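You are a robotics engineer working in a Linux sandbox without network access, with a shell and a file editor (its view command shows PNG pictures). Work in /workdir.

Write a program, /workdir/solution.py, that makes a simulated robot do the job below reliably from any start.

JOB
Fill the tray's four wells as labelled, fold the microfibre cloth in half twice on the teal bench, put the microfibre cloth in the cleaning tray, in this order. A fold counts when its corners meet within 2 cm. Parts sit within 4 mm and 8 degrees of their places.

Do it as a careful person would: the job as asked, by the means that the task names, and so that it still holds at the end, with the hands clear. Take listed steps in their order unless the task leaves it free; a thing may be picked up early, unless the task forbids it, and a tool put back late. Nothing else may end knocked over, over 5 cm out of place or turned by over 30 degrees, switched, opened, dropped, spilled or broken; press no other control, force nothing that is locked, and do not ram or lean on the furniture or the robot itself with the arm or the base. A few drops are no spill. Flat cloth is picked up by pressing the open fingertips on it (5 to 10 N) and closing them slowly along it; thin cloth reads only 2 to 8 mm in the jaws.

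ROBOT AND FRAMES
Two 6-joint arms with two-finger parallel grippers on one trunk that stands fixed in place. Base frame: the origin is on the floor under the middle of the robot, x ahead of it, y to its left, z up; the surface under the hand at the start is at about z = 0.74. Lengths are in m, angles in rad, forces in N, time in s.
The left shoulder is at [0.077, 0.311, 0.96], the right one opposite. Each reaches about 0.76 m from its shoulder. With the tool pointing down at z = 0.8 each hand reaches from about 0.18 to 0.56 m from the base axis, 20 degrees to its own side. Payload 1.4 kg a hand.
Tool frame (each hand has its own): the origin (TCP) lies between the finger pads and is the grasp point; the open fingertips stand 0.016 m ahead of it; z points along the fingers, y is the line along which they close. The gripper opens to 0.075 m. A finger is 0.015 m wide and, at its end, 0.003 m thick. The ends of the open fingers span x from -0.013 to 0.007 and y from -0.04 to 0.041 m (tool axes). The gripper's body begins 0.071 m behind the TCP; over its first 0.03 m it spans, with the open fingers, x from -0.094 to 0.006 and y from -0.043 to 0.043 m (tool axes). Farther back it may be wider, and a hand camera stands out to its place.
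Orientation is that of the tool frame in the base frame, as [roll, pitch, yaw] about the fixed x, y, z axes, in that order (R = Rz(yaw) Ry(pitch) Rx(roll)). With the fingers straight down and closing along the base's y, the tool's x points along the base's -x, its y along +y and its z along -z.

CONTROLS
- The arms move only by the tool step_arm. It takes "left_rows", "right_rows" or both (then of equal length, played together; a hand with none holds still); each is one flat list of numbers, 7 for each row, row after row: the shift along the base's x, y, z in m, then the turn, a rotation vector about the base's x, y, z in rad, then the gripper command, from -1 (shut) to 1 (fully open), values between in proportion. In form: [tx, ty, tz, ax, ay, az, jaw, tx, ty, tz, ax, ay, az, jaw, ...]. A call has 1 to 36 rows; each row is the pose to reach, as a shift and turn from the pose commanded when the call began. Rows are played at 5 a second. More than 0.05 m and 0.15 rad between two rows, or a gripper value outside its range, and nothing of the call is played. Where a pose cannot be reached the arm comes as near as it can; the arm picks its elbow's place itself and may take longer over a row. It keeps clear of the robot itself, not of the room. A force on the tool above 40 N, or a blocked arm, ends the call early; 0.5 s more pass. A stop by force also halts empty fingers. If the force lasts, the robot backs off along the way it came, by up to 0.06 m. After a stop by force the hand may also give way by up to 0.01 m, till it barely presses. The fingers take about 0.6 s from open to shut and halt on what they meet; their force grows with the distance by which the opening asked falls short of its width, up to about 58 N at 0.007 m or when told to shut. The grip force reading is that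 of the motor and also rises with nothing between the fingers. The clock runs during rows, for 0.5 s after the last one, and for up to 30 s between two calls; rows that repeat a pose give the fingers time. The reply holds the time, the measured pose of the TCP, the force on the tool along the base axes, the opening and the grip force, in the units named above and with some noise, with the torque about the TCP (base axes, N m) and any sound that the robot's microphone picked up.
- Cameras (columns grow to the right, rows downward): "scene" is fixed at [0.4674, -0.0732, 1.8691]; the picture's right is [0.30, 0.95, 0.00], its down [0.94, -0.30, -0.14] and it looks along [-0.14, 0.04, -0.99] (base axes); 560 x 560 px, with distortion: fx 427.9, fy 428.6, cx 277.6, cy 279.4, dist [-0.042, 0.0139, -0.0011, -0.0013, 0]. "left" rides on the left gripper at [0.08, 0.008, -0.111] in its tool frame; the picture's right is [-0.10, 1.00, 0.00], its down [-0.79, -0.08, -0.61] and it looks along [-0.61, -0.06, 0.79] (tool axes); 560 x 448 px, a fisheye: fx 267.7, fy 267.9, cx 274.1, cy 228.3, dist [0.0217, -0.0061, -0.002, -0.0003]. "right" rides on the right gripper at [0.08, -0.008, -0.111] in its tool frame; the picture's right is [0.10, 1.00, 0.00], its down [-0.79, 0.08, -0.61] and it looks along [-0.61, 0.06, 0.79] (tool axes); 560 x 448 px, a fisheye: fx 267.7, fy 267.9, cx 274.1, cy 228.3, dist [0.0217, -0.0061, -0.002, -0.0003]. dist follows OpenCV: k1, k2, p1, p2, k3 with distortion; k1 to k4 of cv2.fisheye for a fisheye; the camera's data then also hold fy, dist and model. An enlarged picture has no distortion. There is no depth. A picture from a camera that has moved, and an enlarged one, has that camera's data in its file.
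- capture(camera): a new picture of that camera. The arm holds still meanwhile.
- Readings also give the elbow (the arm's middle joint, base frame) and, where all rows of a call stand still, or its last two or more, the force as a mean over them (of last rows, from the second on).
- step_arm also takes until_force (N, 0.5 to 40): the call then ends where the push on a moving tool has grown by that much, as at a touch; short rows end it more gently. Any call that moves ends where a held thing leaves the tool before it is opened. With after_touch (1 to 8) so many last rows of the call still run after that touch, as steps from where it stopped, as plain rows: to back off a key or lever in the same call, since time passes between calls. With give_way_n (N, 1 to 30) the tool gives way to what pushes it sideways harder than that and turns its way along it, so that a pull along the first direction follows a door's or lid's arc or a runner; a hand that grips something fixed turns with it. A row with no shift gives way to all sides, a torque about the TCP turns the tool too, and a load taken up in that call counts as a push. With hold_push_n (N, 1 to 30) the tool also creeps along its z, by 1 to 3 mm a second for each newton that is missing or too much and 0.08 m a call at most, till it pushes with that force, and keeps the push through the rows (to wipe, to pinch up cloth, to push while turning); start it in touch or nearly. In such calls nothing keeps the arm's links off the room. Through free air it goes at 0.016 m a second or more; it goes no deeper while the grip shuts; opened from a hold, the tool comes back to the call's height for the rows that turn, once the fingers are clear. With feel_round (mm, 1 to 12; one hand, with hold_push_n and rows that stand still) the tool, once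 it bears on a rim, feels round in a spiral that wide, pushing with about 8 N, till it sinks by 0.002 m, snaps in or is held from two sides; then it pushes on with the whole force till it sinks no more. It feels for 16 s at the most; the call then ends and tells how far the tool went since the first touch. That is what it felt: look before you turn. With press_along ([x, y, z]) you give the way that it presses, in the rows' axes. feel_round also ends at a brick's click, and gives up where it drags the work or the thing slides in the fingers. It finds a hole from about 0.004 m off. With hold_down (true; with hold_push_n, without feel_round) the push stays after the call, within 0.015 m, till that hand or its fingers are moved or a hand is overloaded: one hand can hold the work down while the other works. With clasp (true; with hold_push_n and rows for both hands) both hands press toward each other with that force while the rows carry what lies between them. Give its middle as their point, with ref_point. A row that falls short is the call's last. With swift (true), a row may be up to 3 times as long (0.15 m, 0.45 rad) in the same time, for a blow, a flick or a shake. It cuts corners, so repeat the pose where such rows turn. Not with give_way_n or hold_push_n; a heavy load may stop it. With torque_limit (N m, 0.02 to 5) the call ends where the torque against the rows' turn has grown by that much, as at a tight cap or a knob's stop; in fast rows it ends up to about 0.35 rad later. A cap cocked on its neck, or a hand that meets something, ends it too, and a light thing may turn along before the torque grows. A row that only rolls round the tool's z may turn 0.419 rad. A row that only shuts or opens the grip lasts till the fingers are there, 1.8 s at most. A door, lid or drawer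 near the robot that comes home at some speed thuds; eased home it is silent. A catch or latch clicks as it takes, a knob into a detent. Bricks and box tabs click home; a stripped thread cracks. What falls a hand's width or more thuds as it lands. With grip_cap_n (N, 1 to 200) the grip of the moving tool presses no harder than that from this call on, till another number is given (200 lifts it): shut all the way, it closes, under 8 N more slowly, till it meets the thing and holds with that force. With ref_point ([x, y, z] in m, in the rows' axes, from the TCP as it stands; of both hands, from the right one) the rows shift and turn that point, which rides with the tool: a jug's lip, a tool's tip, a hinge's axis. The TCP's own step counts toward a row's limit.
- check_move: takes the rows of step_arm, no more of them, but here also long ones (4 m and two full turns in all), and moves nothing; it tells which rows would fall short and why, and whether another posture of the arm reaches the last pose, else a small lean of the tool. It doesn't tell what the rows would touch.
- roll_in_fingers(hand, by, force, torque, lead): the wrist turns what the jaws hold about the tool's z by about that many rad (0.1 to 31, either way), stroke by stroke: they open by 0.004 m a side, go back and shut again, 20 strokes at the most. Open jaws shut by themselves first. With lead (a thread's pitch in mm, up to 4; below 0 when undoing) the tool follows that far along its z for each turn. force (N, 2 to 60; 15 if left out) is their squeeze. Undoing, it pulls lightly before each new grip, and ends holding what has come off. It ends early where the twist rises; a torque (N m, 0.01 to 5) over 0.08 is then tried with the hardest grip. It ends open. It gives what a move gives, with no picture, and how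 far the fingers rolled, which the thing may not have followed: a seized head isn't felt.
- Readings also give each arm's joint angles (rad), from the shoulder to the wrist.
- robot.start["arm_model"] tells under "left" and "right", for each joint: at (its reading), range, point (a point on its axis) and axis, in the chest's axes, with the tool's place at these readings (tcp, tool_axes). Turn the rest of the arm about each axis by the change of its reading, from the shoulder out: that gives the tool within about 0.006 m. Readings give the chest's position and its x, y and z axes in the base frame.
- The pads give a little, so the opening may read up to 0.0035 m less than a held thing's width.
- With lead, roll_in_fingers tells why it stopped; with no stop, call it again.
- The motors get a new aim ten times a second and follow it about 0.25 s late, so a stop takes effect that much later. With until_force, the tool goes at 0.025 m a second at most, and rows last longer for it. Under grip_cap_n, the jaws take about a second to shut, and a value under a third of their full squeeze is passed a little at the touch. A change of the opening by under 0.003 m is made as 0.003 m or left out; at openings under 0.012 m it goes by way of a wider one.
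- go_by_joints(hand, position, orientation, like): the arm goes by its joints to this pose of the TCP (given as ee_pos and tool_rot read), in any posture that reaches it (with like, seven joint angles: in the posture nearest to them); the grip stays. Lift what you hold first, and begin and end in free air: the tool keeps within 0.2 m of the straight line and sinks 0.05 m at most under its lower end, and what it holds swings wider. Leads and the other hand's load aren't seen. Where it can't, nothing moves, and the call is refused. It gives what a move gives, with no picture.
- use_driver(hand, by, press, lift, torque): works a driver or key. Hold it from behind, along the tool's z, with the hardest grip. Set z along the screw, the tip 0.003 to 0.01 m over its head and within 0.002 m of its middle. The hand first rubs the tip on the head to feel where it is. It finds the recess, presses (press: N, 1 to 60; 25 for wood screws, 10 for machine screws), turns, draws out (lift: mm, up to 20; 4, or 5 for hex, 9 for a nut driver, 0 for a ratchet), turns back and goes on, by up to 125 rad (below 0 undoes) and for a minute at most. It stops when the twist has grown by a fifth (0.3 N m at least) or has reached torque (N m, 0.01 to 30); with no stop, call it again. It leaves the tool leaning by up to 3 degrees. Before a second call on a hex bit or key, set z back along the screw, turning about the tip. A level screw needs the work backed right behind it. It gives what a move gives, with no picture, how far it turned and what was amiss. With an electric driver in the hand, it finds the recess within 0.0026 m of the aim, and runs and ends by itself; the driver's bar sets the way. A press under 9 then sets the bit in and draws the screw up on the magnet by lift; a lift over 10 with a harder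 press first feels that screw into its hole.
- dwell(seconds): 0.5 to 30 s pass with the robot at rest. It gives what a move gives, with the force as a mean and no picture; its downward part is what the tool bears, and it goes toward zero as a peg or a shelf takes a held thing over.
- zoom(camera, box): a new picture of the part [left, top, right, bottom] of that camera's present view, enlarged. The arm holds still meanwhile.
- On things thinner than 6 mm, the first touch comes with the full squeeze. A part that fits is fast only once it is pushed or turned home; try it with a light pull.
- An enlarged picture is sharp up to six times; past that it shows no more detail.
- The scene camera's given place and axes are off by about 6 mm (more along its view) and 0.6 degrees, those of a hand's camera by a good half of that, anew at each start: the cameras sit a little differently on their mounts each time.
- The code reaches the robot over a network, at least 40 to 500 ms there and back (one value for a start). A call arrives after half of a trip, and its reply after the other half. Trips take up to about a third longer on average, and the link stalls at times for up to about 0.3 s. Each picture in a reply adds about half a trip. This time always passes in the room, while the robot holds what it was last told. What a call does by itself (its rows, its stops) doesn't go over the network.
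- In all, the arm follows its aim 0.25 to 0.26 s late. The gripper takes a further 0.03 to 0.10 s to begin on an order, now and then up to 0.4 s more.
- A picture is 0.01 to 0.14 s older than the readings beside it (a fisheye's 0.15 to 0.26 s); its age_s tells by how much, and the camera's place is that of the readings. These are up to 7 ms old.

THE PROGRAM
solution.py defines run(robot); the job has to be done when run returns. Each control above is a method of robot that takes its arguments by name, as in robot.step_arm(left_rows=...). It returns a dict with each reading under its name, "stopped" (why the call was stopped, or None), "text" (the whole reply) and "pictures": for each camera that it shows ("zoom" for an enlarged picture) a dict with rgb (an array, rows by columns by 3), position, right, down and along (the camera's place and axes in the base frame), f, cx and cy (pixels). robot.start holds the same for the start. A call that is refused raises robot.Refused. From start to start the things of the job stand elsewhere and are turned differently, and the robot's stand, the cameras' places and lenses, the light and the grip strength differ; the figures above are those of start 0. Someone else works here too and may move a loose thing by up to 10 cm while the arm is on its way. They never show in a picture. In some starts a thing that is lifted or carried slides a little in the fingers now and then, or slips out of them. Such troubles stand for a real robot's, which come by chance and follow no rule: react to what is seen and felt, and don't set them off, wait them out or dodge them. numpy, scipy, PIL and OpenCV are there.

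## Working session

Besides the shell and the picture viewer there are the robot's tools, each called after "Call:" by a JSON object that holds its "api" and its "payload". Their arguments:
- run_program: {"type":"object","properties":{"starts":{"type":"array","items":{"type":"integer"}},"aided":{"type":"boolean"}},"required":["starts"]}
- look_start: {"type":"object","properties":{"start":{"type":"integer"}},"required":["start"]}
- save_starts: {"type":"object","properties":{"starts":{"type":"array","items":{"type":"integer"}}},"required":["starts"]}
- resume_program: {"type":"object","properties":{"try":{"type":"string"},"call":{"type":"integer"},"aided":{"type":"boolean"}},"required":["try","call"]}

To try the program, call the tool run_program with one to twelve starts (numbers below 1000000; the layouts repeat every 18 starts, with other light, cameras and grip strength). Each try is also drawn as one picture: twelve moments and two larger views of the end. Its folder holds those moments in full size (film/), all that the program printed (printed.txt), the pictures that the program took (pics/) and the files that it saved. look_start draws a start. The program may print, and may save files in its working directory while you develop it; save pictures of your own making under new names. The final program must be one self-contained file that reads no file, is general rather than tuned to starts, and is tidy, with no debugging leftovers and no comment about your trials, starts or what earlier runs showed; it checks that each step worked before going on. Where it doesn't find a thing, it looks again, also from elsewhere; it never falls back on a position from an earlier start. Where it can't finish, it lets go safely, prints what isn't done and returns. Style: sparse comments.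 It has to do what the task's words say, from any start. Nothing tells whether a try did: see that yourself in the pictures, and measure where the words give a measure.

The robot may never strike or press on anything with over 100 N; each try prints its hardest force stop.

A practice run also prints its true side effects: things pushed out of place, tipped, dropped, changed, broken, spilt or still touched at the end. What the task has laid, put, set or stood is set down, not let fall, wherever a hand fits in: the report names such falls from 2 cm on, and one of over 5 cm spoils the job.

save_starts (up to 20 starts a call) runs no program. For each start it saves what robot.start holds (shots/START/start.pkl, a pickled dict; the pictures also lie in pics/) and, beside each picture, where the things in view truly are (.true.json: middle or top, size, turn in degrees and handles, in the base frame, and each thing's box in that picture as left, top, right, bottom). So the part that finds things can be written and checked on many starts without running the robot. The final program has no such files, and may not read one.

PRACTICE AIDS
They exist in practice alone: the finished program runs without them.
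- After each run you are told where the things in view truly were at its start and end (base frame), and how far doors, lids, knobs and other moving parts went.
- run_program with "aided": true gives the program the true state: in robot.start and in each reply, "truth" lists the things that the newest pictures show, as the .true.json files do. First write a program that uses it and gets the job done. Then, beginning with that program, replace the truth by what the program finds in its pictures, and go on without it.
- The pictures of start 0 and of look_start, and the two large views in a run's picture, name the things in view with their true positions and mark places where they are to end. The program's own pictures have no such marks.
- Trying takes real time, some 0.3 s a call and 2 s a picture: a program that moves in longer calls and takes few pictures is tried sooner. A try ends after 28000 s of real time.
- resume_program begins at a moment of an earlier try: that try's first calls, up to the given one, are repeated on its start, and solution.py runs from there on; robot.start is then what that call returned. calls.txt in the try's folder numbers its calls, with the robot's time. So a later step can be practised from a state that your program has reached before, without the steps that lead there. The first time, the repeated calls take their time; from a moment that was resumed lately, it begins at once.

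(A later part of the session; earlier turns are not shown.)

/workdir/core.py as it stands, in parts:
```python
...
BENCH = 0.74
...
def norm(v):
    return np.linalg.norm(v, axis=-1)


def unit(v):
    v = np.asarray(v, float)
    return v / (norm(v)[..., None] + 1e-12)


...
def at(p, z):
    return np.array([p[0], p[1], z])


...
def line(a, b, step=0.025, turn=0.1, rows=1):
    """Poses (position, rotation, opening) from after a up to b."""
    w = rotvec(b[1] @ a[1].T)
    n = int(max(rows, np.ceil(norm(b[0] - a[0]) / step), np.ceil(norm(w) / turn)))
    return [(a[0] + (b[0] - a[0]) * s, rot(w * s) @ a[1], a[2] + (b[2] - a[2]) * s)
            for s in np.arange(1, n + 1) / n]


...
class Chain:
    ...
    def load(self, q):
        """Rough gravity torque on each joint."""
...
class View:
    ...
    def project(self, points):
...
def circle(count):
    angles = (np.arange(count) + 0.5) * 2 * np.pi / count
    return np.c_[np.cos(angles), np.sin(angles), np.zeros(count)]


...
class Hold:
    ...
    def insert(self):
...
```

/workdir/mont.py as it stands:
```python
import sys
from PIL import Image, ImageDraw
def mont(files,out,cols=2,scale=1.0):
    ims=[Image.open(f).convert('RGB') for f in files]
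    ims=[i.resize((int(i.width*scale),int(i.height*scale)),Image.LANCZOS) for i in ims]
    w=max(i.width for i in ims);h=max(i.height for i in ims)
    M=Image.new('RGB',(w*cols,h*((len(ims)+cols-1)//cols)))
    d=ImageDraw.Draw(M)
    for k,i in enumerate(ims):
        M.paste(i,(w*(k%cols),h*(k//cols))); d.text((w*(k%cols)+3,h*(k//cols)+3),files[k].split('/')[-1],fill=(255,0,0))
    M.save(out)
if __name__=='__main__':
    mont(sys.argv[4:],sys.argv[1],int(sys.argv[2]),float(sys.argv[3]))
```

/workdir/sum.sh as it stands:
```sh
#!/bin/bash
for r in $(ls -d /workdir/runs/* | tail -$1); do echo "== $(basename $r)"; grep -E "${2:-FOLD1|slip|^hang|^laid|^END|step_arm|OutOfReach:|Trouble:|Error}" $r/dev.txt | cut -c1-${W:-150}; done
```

Call:
{"api": "run_program", "payload": {"starts": [307,310,318,319,320,324,332,334], "aided": true}}

```text
start 307: the program ran to its end; ended at 297 s after 149 calls; force stops 0; side effects: ct blower on the floor; ct bottle on the floor; ct brush on the floor; ct blower was dropped, not set down; ct bottle was dropped, not set down; picture: runs/150_start307/film.png
truly, at the start (base frame, m): air blower middle [0.397, 0.367, 0.792], turned -165.0 degrees; screen cleaner middle [0.509, 0.387, 0.794], turned -177.0 degrees; dust brush middle [0.598, 0.407, 0.781], turned 33.0 degrees; swab tube middle [0.481, 0.241, 0.779], turned -53.0 degrees; microfibre cloth middle [0.521, 0.056, 0.742], its own corners [[0.339, 0.185, 0.741], [0.389, -0.124, 0.741], [0.703, -0.069, 0.741], [0.652, 0.231, 0.741]], 99% lying open; teal bench top [0.598, -0.275, 0.74], turned -90.0 degrees; tray top [0.413, -0.265, 0.744], turned -90.0 degrees; cleaning tray middle [0.45, -0.265, 0.754], turned -90.0 degrees
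truly, at the end (base frame, m): swab tube middle [0.503, 0.358, 0.749], turned 6.0 degrees; microfibre cloth middle [0.425, -0.253, 0.75], its own corners [[0.511, -0.201, 0.745], [0.507, -0.191, 0.747], [0.505, -0.189, 0.748], [0.476, -0.162, 0.772]], 27% lying open; teal bench top [0.598, -0.275, 0.74], turned -90.0 degrees; tray top [0.413, -0.265, 0.744], turned -90.0 degrees; bridge bar middle [0.314, -0.665, 0.745], turned -90.0 degrees; thumb nut middle [0.37, -0.665, 0.747], turned 0.0 degrees; white phone middle [0.383, -0.54, 0.745], turned -90.0 degrees; thumb nut middle [0.428, -0.665, 0.747], turned 0.0 degrees; pressure plate middle [0.383, -0.79, 0.748], turned -90.0 degrees

start 310: the program ran to its end; ended at 250 s after 105 calls; force stops 0; side effects: ct cloth is still touched; picture: runs/150_start310/film.png
truly, at the start (base frame, m): air blower middle [0.396, 0.413, 0.792], turned -144.0 degrees; screen cleaner middle [0.246, 0.412, 0.794], turned 70.0 degrees; dust brush middle [0.322, 0.306, 0.781], turned 153.0 degrees; swab tube middle [0.263, 0.275, 0.779], turned -58.0 degrees; microfibre cloth middle [0.447, 0.114, 0.742], its own corners [[0.288, 0.27, 0.741], [0.288, -0.043, 0.741], [0.607, -0.039, 0.741], [0.604, 0.266, 0.741]], 98% lying open; teal bench top [0.498, -0.225, 0.74], turned -90.0 degrees; tray top [0.313, -0.215, 0.744], turned -90.0 degrees; cleaning tray middle [0.35, -0.215, 0.754], turned -90.0 degrees
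truly, at the end (base frame, m): air blower middle [0.393, 0.509, 0.792], turned -147.0 degrees; screen cleaner middle [0.246, 0.412, 0.794], turned 70.0 degrees; dust brush middle [0.368, 0.477, 0.753], turned 85.0 degrees; swab tube middle [0.263, 0.275, 0.779], turned -58.0 degrees; microfibre cloth middle [0.464, 0.067, 0.768], its own corners [[0.357, 0.147, 0.741], [0.596, 0.078, 0.741], [0.592, 0.08, 0.743], [0.363, 0.147, 0.743]], 31% lying open; teal bench top [0.498, -0.225, 0.74], turned -90.0 degrees; tray top [0.313, -0.215, 0.744], turned -90.0 degrees; cleaning tray middle [0.35, -0.215, 0.754], turned -90.0 degrees

start 318: the program ran to its end; ended at 301 s after 153 calls; force stops 0; side effects: ct bottle on the floor; ct brush on the floor; picture: runs/150_start318/film.png
truly, at the start (base frame, m): air blower middle [0.65, 0.352, 0.792], turned -174.0 degrees; screen cleaner middle [0.367, 0.382, 0.794], turned -34.0 degrees; dust brush middle [0.416, 0.292, 0.781], turned 70.0 degrees; swab tube middle [0.402, 0.221, 0.779], turned -109.0 degrees; microfibre cloth middle [0.565, 0.003, 0.742], its own corners [[0.384, 0.132, 0.741], [0.432, -0.176, 0.741], [0.746, -0.123, 0.741], [0.696, 0.178, 0.741]], 99% lying open; teal bench top [0.648, -0.325, 0.74], turned -90.0 degrees; tray top [0.463, -0.315, 0.744], turned -90.0 degrees; cleaning tray middle [0.5, -0.315, 0.754], turned -90.0 degrees
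truly, at the end (base frame, m): air blower middle [0.65, 0.352, 0.792], turned -174.0 degrees; screen cleaner middle [0.375, 0.736, 0.018], turned 7.0 degrees; swab tube middle [0.326, 0.186, 0.749], turned -7.0 degrees; microfibre cloth middle [0.487, -0.263, 0.759], its own corners [[0.51, -0.131, 0.741], [0.543, -0.231, 0.745], [0.553, -0.255, 0.746], [0.537, -0.138, 0.741]], 28% lying open; teal bench top [0.648, -0.325, 0.74], turned -90.0 degrees; tray top [0.463, -0.315, 0.744], turned -90.0 degrees; bridge bar middle [0.364, -0.715, 0.745], turned -90.0 degrees; white phone middle [0.433, -0.59, 0.745], turned -90.0 degrees; thumb nut middle [0.42, -0.715, 0.747], turned 0.0 degrees

start 319: the program ran to its end; ended at 200 s after 98 calls; force stops 0; side effects: ct blower on the floor; ct cloth is still touched; picture: runs/150_start319/film.png
truly, at the start (base frame, m): air blower middle [0.428, 0.336, 0.792], turned -25.0 degrees; screen cleaner middle [0.496, 0.273, 0.794], turned 86.0 degrees; dust brush middle [0.635, 0.372, 0.781], turned 60.0 degrees; swab tube middle [0.427, 0.242, 0.779], turned -82.0 degrees; microfibre cloth middle [0.448, 0.062, 0.742], its own corners [[0.271, 0.198, 0.741], [0.309, -0.113, 0.741], [0.625, -0.07, 0.741], [0.585, 0.232, 0.741]], 99% lying open; teal bench top [0.598, -0.275, 0.74], turned -90.0 degrees; tray top [0.413, -0.265, 0.744], turned -90.0 degrees; cleaning tray middle [0.45, -0.265, 0.754], turned -90.0 degrees
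truly, at the end (base frame, m): screen cleaner middle [0.558, 0.321, 0.758], turned 119.0 degrees; dust brush middle [0.635, 0.372, 0.781], turned 60.0 degrees; swab tube middle [0.352, 0.356, 0.749], turned 112.0 degrees; microfibre cloth middle [0.454, 0.052, 0.777], its own corners [[0.358, 0.136, 0.741], [0.571, 0.021, 0.741], [0.568, 0.021, 0.743], [0.361, 0.133, 0.743]], 29% lying open; teal bench top [0.598, -0.275, 0.74], turned -90.0 degrees; tray top [0.413, -0.265, 0.744], turned -90.0 degrees; cleaning tray middle [0.45, -0.265, 0.754], turned -90.0 degrees

start 320: the program ran to its end; ended at 295 s after 131 calls; force stops 0; side effects: ct blower on the floor; ct swabs on the floor; ct bottle on the floor; ct brush on the floor; ct blower was dropped, not set down; ct bottle was dropped, not set down; picture: runs/150_start320/film.png
truly, at the start (base frame, m): air blower middle [0.584, 0.35, 0.792], turned -96.0 degrees; screen cleaner middle [0.354, 0.275, 0.794], turned -32.0 degrees; dust brush middle [0.619, 0.184, 0.781], turned 59.0 degrees; swab tube middle [0.491, 0.25, 0.779], turned -61.0 degrees; microfibre cloth middle [0.489, -0.041, 0.742], its own corners [[0.31, 0.091, 0.741], [0.353, -0.218, 0.741], [0.668, -0.17, 0.741], [0.623, 0.131, 0.741]], 99% lying open; teal bench top [0.598, -0.375, 0.74], turned -90.0 degrees; tray top [0.413, -0.365, 0.744], turned -90.0 degrees; cleaning tray middle [0.45, -0.365, 0.754], turned -90.0 degrees
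truly, at the end (base frame, m): microfibre cloth middle [0.417, -0.313, 0.757], its own corners [[0.449, -0.187, 0.745], [0.515, -0.342, 0.767], [0.499, -0.268, 0.745], [0.312, -0.185, 0.745]], 37% lying open; teal bench top [0.598, -0.375, 0.74], turned -90.0 degrees; tray top [0.413, -0.365, 0.744], turned -90.0 degrees; white phone middle [0.383, -0.64, 0.745], turned -90.0 degrees; bridge bar middle [0.314, -0.765, 0.745], turned -90.0 degrees; thumb nut middle [0.37, -0.765, 0.747], turned 0.0 degrees; thumb nut middle [0.428, -0.765, 0.747], turned 0.0 degrees

start 324: the program ran to its end; ended at 172 s after 97 calls; force stops 0; side effects: ct blower on the floor; ct bottle on the floor; ct cloth is still touched; ct blower was dropped, not set down; ct bottle was dropped, not set down; picture: runs/150_start324/film.png
truly, at the start (base frame, m): air blower middle [0.46, 0.302, 0.792], turned -76.0 degrees; screen cleaner middle [0.413, 0.219, 0.794], turned 173.0 degrees; dust brush middle [0.685, 0.184, 0.781], turned -142.0 degrees; swab tube middle [0.502, 0.137, 0.779], turned -75.0 degrees; microfibre cloth middle [0.491, -0.045, 0.742], its own corners [[0.299, 0.068, 0.741], [0.374, -0.235, 0.741], [0.683, -0.155, 0.741], [0.607, 0.14, 0.741]], 99% lying open; teal bench top [0.598, -0.375, 0.74], turned -90.0 degrees; tray top [0.413, -0.365, 0.744], turned -90.0 degrees; cleaning tray middle [0.45, -0.365, 0.754], turned -90.0 degrees
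truly, at the end (base frame, m): air blower middle [0.537, 0.74, 0.021], turned -28.0 degrees; dust brush middle [0.685, 0.184, 0.781], turned -142.0 degrees; swab tube middle [0.524, 0.238, 0.749], turned -2.0 degrees; microfibre cloth middle [0.455, 0.019, 0.774], its own corners [[0.354, 0.109, 0.741], [0.576, -0.013, 0.741], [0.571, -0.015, 0.743], [0.356, 0.107, 0.743]], 29% lying open; teal bench top [0.598, -0.375, 0.74], turned -90.0 degrees; tray top [0.413, -0.365, 0.744], turned -90.0 degrees; cleaning tray middle [0.45, -0.365, 0.754], turned -90.0 degrees

start 332: the program ran to its end; ended at 299 s after 129 calls; force stops 0; side effects: ct bottle on the floor; picture: runs/150_start332/film.png
truly, at the start (base frame, m): air blower middle [0.382, 0.44, 0.792], turned 157.0 degrees; screen cleaner middle [0.41, 0.37, 0.794], turned 46.0 degrees; dust brush middle [0.308, 0.456, 0.781], turned 148.0 degrees; swab tube middle [0.241, 0.297, 0.779], turned -90.0 degrees; microfibre cloth middle [0.428, 0.105, 0.742], its own corners [[0.246, 0.233, 0.741], [0.296, -0.075, 0.741], [0.61, -0.02, 0.741], [0.558, 0.281, 0.741]], 99% lying open; teal bench top [0.498, -0.225, 0.74], turned -90.0 degrees; tray top [0.313, -0.215, 0.744], turned -90.0 degrees; cleaning tray middle [0.35, -0.215, 0.754], turned -90.0 degrees
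truly, at the end (base frame, m): air blower middle [0.368, 0.494, 0.792], turned -134.0 degrees; dust brush middle [0.308, 0.456, 0.781], turned 148.0 degrees; swab tube middle [0.241, 0.297, 0.779], turned -90.0 degrees; microfibre cloth middle [0.309, -0.197, 0.748], its own corners [[0.385, -0.12, 0.746], [0.386, -0.12, 0.748], [0.38, -0.12, 0.75], [0.369, -0.117, 0.745]], 24% lying open; teal bench top [0.498, -0.225, 0.74], turned -90.0 degrees; tray top [0.313, -0.215, 0.744], turned -90.0 degrees; bridge bar middle [0.214, -0.615, 0.745], turned -90.0 degrees; thumb nut middle [0.27, -0.615, 0.747], turned 0.0 degrees; white phone middle [0.283, -0.49, 0.745], turned -90.0 degrees; thumb nut middle [0.328, -0.615, 0.747], turned 0.0 degrees; pressure plate middle [0.283, -0.74, 0.748], turned -90.0 degrees; green pad middle [0.423, -0.45, 0.744], turned 0.0 degrees; red pad middle [0.423, -0.78, 0.744], turned 0.0 degrees

start 334: the program ran to its end; ended at 324 s after 150 calls; force stops 0; side effects: ct bottle on the floor; picture: runs/150_start334/film.png
truly, at the start (base frame, m): air blower middle [0.205, 0.399, 0.792], turned -126.0 degrees; screen cleaner middle [0.426, 0.351, 0.794], turned -79.0 degrees; dust brush middle [0.328, 0.337, 0.781], turned 8.0 degrees; swab tube middle [0.248, 0.232, 0.779], turned -112.0 degrees; microfibre cloth middle [0.441, 0.057, 0.742], its own corners [[0.249, 0.17, 0.741], [0.324, -0.133, 0.741], [0.633, -0.053, 0.741], [0.557, 0.242, 0.741]], 99% lying open; teal bench top [0.498, -0.275, 0.74], turned -90.0 degrees; tray top [0.313, -0.265, 0.744], turned -90.0 degrees; cleaning tray middle [0.35, -0.265, 0.754], turned -90.0 degrees
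truly, at the end (base frame, m): air blower middle [0.205, 0.399, 0.792], turned -126.0 degrees; dust brush middle [0.369, 0.43, 0.753], turned -45.0 degrees; swab tube middle [0.222, 0.258, 0.749], turned -121.0 degrees; microfibre cloth middle [0.33, -0.21, 0.757], its own corners [[0.384, -0.097, 0.741], [0.371, -0.179, 0.745], [0.371, -0.183, 0.747], [0.399, -0.088, 0.742]], 26% lying open; teal bench top [0.498, -0.275, 0.74], turned -90.0 degrees; tray top [0.313, -0.265, 0.744], turned -90.0 degrees; bridge bar middle [0.214, -0.665, 0.745], turned -90.0 degrees; white phone middle [0.283, -0.54, 0.745], turned -90.0 degrees; thumb nut middle [0.27, -0.665, 0.747], turned 0.0 degrees; thumb nut middle [0.328, -0.665, 0.747], turned 0.0 degrees; pressure plate middle [0.283, -0.79, 0.748], turned -90.0 degrees; green pad middle [0.423, -0.5, 0.744], turned 0.0 degrees
```

```bash
cd /workdir; W=135 ./sum.sh 8 "^STRIP|^level|^hang|^laid2|^took|^intray|^TRAY|Error|Trouble:|Reach:|out of reach|force on" | sed 's/ mid .*//'
```

```text
== 150_start307
STRIP [470.  79.] [138. 316.  67.  45.] True max 316 pairs  3  3 along [-2  2  4 -4] across [ 159 -158 -158  157] up [1 1 3 3]
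level 64 true [-131. -134.  133.  135.] seen [-132.6  135.7] off -1.4 max 269 pairs  3  5 
hang [[-7, 61, 74, -16], [12, 17, 22, 16], [-160, -127, -110, -153]] [23. 56. 73. 30.]
laid2 max 23 pairs 12  6 along [11 -2 -8 -1] across [-7  4  7 -4] up [3 4 4 1]
took 3.2 max 22 pairs 18  8 along [10  1 -6 -5] across [-10   2   5   2] up [3 4 5 1]
intray None 3.2 max 58 pairs 58  3 along [ 11   7   4 -23] across [-15  -5  -4  23] up [ 5  7  8 33]
TRAY [ 418. -256.] [161. 144.  -2.  26.] False max 58 pairs 58  3 along [ 12   7   5 -24] across [-15  -5  -3  23] up [ 5  7  8 32] mid
== 150_start310
STRIP [474.  79.] [140. 313.  68.  46.] True max 320 pairs  3  3 along [-2  1  2 -1] across [ 160 -157 -160  157] up [1 1 3 3]
level 62 true [-108. -111.  124.  127.] seen [-35.1 127.7] off 43.3 max 257 pairs  5  3 
core.OutOfReach: the left hand cannot reach [0.54 0.11 0.82]
== 150_start318
STRIP [472.  46.] [140. 317.  67.  45.] True max 318 pairs  3  2 along [-1  1  3 -3] across [ 160 -159 -158  158] up [1 1 3 3]
level 68 true [-123. -125.  130.  132.] seen [-124.3  132.2] off 0.9 max 257 pairs  3  3 
hang [[5, 24, 31, -10], [23, 17, 10, 32], [-155, -132, -124, -151]] [28. 51. 59. 32.]
laid2 max 20 pairs 12  5 along [ 4 -1  2 -6] across [ 2 -4 -8 10] up [3 5 6 1]
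took 8.3 max 17 pairs 12  5 along [ 4 -1  2 -4] across [ 0 -2 -7  9] up [3 5 6 1]
intray None 2.3 max 131 pairs 26 26 along [-25   8  18   1] across [ 58 -42 -66  51] up [1 5 6 1]
TRAY [ 495. -269.] [ 75. 251.  -4.  28.] False max 131 pairs 27 26 along [-30  10  22  -2] across [ 56 -42 -65  51] up [1 5 6 1]
== 150_start319
STRIP [471.  76.] [140. 316.  67.  45.] True max 319 pairs  4  3 along [-1  2  2 -4] across [ 160 -157 -160  157] up [1 1 3 3]
core.Trouble: the open edge does not rise
== 150_start320
STRIP [479.  51.] [154. 313.  66.  51.] True max 331 pairs 34 15 along [-17   3   0  14] across [ 166 -151 -165  150] up [1 1 1 1]
level 60 true [-134. -141.  144.  140.] seen [-133.7  144.8] off 2.5 max 287 pairs 41 10 
hang [[-8, 13, 73, 3], [-76, -73, 19, 9], [-180, -180, -125, -140]] [ 1.  1. 56. 41.]
laid2 max 133 pairs 108 107 along [ 23  23  -3 -43] across [-33 -63  41  53] up [6 1 1 6]
took 2.2 max 128 pairs 110 93 along [ 15   4   9 -28] across [-38 -60  34  64] up [9 1 1 6]
intray None 2.2 max 257 pairs 137 77 along [   5   72   56 -132] across [ 59 -96 -23  60] up [ 9 27  6  5]
TRAY [ 429. -317.] [126. 227.  33.  37.] False max 257 pairs 137 78 along [ 36   7  34 -78] across [  46 -120  -49  122] up [ 5 27  5  
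== 150_start324
STRIP [471.  47.] [140. 316.  68.  45.] True max 317 pairs  3  2 along [ 0  0  2 -3] across [ 159 -158 -159  158] up [1 1 3 3]
core.Trouble: the open edge does not rise
== 150_start332
STRIP [475.  83.] [141. 314.  67.  45.] True max 317 pairs  4  3 along [ 0  1  4 -4] across [ 159 -158 -159  157] up [1 1 3 3]
level 69 true [-127. -131.  132.  132.] seen [-128.7  134.4] off -0.2 max 263 pairs  4  2 
hang [[-16, 55, 66, -24], [17, 20, 25, 18], [-158, -129, -114, -148]] [26. 55. 70. 36.]
laid2 max 15 pairs 14  6 along [  4   5  -1 -10] across [-2 -1  2  1] up [3 4 5 1]
took 8.8 max 15 pairs 14  7 along [ 5  6 -1 -9] across [-1 -1  1  1] up [3 4 5 1]
intray None 5.0 max 17 pairs 16  6 along [  5   6   0 -11] across [-1 -1  0  1] up [ 6  8 10  5]
TRAY [ 305. -195.] [165. 142.   2.  24.] True max 17 pairs 16  6 along [  5   6   0 -11] across [-1 -1 -1  3] up [ 6  8 10  5]
== 150_start334
STRIP [469.  77.] [142. 313.  67.  45.] True max 318 pairs  3  2 along [-1  1  3 -3] across [ 160 -158 -159  157] up [1 1 3 3]
level 65 true [-131. -134.  128.  128.] seen [-132.6  129.7] off -4.5 max 262 pairs  3  2 
level 67 true [-114. -116.  127.  129.] seen [-114.4  129.7] off 4.6 max 244 pairs  3  2 
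level 73 true [-115. -117.  114.  119.] seen [-115.7  118.3] off -1.7 max 236 pairs  3  5 
hang [[1, 41, 42, -12], [24, 8, 14, 18], [-137, -156, -148, -140]] [43. 24. 32. 40.]
laid2 max 68 pairs  5  6 along [-27  33  27 -32] across [ 13 -13 -11  11] up [3 1 2 1]
took 2.2 max 73 pairs  6  8 along [-24  31  24 -30] across [ 19 -21 -17  19] up [2 1 2 1]
intray None 2.2 max 99 pairs 16  4 along [  4 -11 -11  18] across [ 40 -42 -46  49] up [1 5 7 4]
TRAY [ 347. -206.] [ 85. 232.  -7.  25.] False max 99 pairs 17  4 along [-2 -5 -4 12] across [ 40 -43 -47  51] up [1 5 7 2]
```

```bash
cd /workdir; grep -h "^arch\|^pinched\|^laid1" runs/150_start{319,324,320}/dev.txt | cut -c1-130; R=runs/150_start; python mont.py tmp/m.png 5 0.5 $(ls -t ${R}310/edge*.png | head -1) ${R}319/arch_m.png ${R}324/arch_m.png ${R}320/strip.png ${R}334/z2.png $(for s in 307 318 332; do for f in e p1 p2 t1 t2; do echo $R$s/$f.png; done; done)
```

```text
pinched 3.2 2.8
laid1 max 319 pairs  4  2 along [0 0 0 0] across [ 161 -158 -159  156] up [1 1 3 3] mid [500 157]
pinched 3.9 max 309 pairs  4  2 along [ 11  -8 -10   8] across [ 155 -153 -154  152] up [1 1 2 3] mid [484 108]
arch 0.05 length 314 sep 295 middle -0.5 8 clear 5 max 297 pairs  5  3 
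arch 0.06 length 315 sep 284 middle 2.6 12 clear 10 max 285 pairs  4  3 
arch 0.07 length 314 sep 271 middle 5.4 13 clear 11 max 273 pairs  5  3 
arch 0.08 length 310 sep 260 middle 7.5 15 clear 12 max 261 pairs  5  3 
arch 0.09 length 211 sep 161 middle 23.3 9 clear 8 max 242 pairs  4  3 
pinched 3.0 3.0
laid1 max 319 pairs  3  2 along [ 0 -1  1  0] across [ 160 -158 -159  157] up [1 1 3 3] mid [500 130]
pinched 5.0 max 309 pairs  4  3 along [ 11  -9 -11   9] across [ 155 -154 -154  152] up [1 1 3 3] mid [484  74]
arch 0.05 length 314 sep 294 middle -0.2 6 clear 3 max 296 pairs  4  4 
arch 0.06 length 314 sep 285 middle 0.4 14 clear 11 max 287 pairs  4  4 
arch 0.07 length 312 sep 276 middle 1.6 14 clear 12 max 277 pairs  4  4 
arch 0.08 length 308 sep 266 middle 2.5 16 clear 13 max 268 pairs  4  4 
arch 0.09 length 187 sep 165 middle 10.4 5 clear 4 max 253 pairs  3  5 
pinched 2.2 3.0
laid1 max 333 pairs 38 14 along [-10  -5  -9  24] across [ 168 -151 -166  149] up [1 1 1 1] mid [505 132]
pinched 4.1 max 314 pairs 37 16 along [-23   7   2  13] across [ 155 -143 -159  147] up [1 1 1 1] mid [498  91]
arch 0.05 length 321 sep 289 middle -6.0 19 clear 17 max 298 pairs 35 13 
```

View /workdir/tmp/m.png

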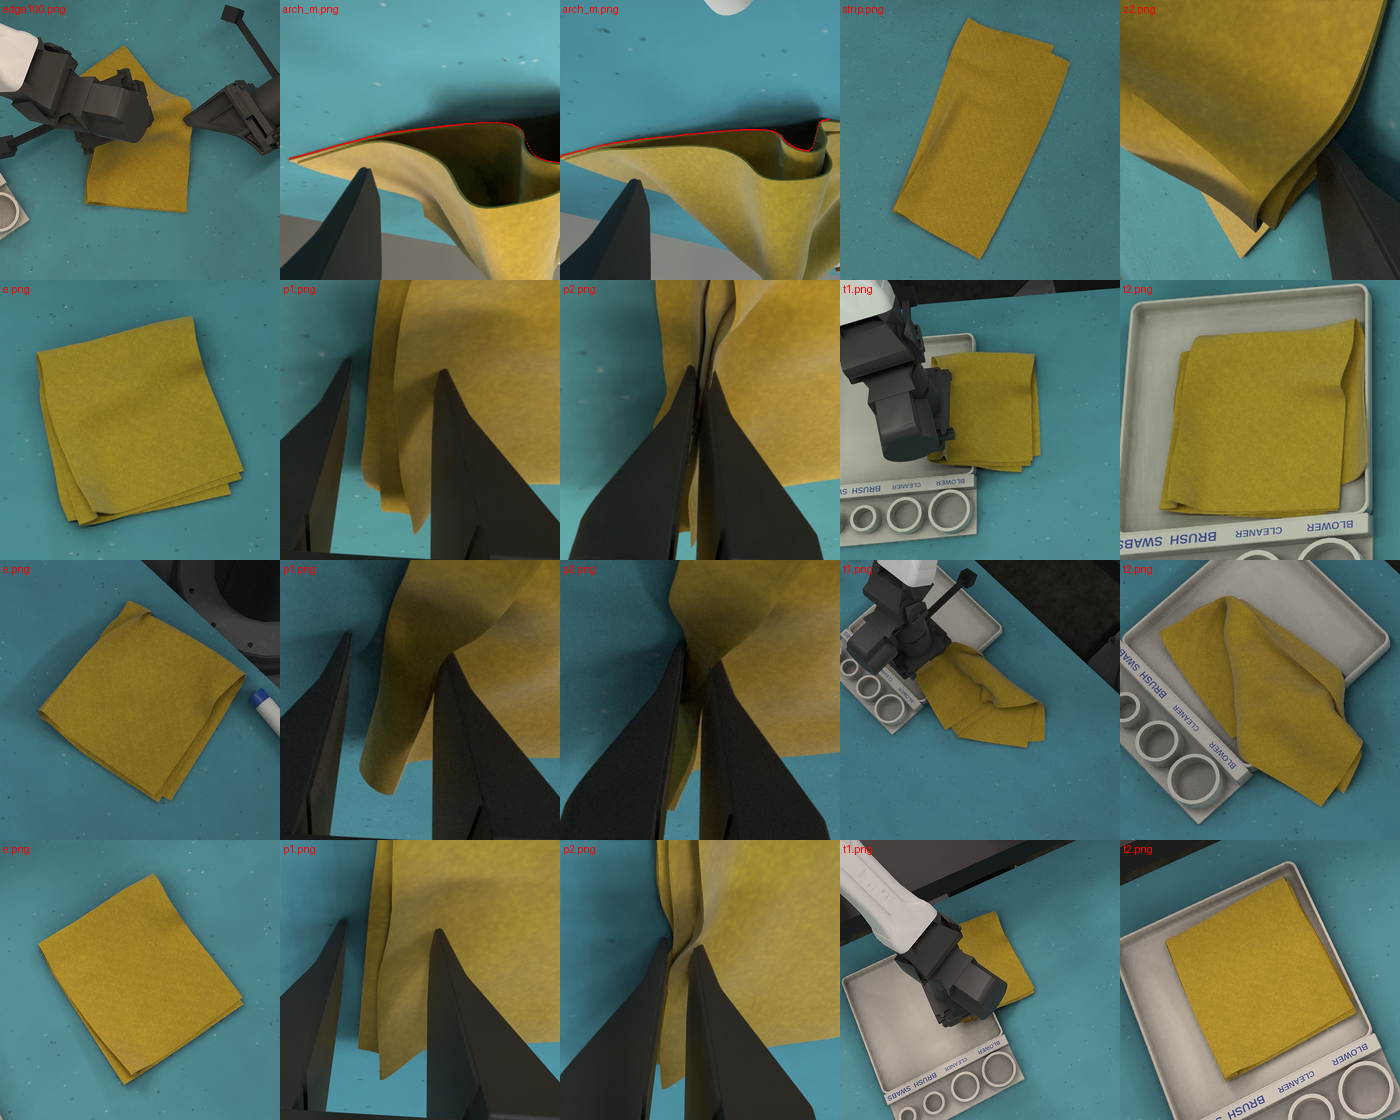

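```bash
cd /workdir
cat > tmp/t.py <<'E'
import sys,pickle,glob,re; sys.path.insert(0,'/workdir')
from core import *
cases=[('149_start307',2.1),('149_start310',-1.2),('149_start319',12),('149_start320',1.6),('149_start321',-0.2),('149_start324',2.6),('149_start332',0.8),('150_start307',-1.4),('150_start310',5),('150_start318',0.9),('150_start332',-0.2),('150_start334',-4.5)]
ims=[]
for run,off in cases:
    f=sorted(glob.glob('/workdir/runs/%s/dump_*_arch.pkl'%run))[-1]; edge,S,view=pickle.load(open(f,'rb'))
    run_=np.r_[0,np.cumsum(norm(np.diff(S,axis=0)))]; way=unit(at(S[-1]-S[0],0))
    mid,bey=(S[np.searchsorted(run_,run_[-1]/2+m)] for m in (0,0.012)); used=bey-0.012*way if bey[2]<mid[2] else mid
    im=view.rgb.copy()
    for q in view.project(S): cv2.circle(im,tuple(int(k) for k in q),1,(255,0,0),-1)
    cv2.circle(im,tuple(int(k) for k in view.project(mid)),7,(0,0,255),2)
    for p,c in ((used,(255,255,255)),(used+off*1e-3*way,(0,255,0))):
        a,b,d=view.project(np.array([at(p,BENCH),at(p,BENCH+0.04),at(p+0.02*way,BENCH)])).astype(int); cv2.line(im,tuple(a),tuple(b),c,1); cv2.line(im,tuple(a),tuple(d),c,1)
    im=np.ascontiguousarray(im[::-1,::-1][60:480]); cv2.putText(im,'%s off %s L %d'%(run,off,run_[-1]*1e3),(5,400),0,0.8,(255,255,255),2)
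    ims.append(cv2.resize(im,None,fx=0.62,fy=0.62,interpolation=cv2.INTER_AREA))
row=[cv2.resize(cv2.imread(f)[...,::-1],ims[0].shape[1::-1],interpolation=cv2.INTER_AREA) for f in sorted(glob.glob('/workdir/runs/150_start334/edge*.png'),key=lambda f:int(re.findall(r'\d+',f)[-1]))[-4:]]
cv2.imwrite('/workdir/tmp/m.png',np.vstack([np.hstack(ims[i:i+4]) for i in (0,4,8)]+[np.hstack(row)])[...,::-1])
E
python tmp/t.py
```

```text
(no output)
```

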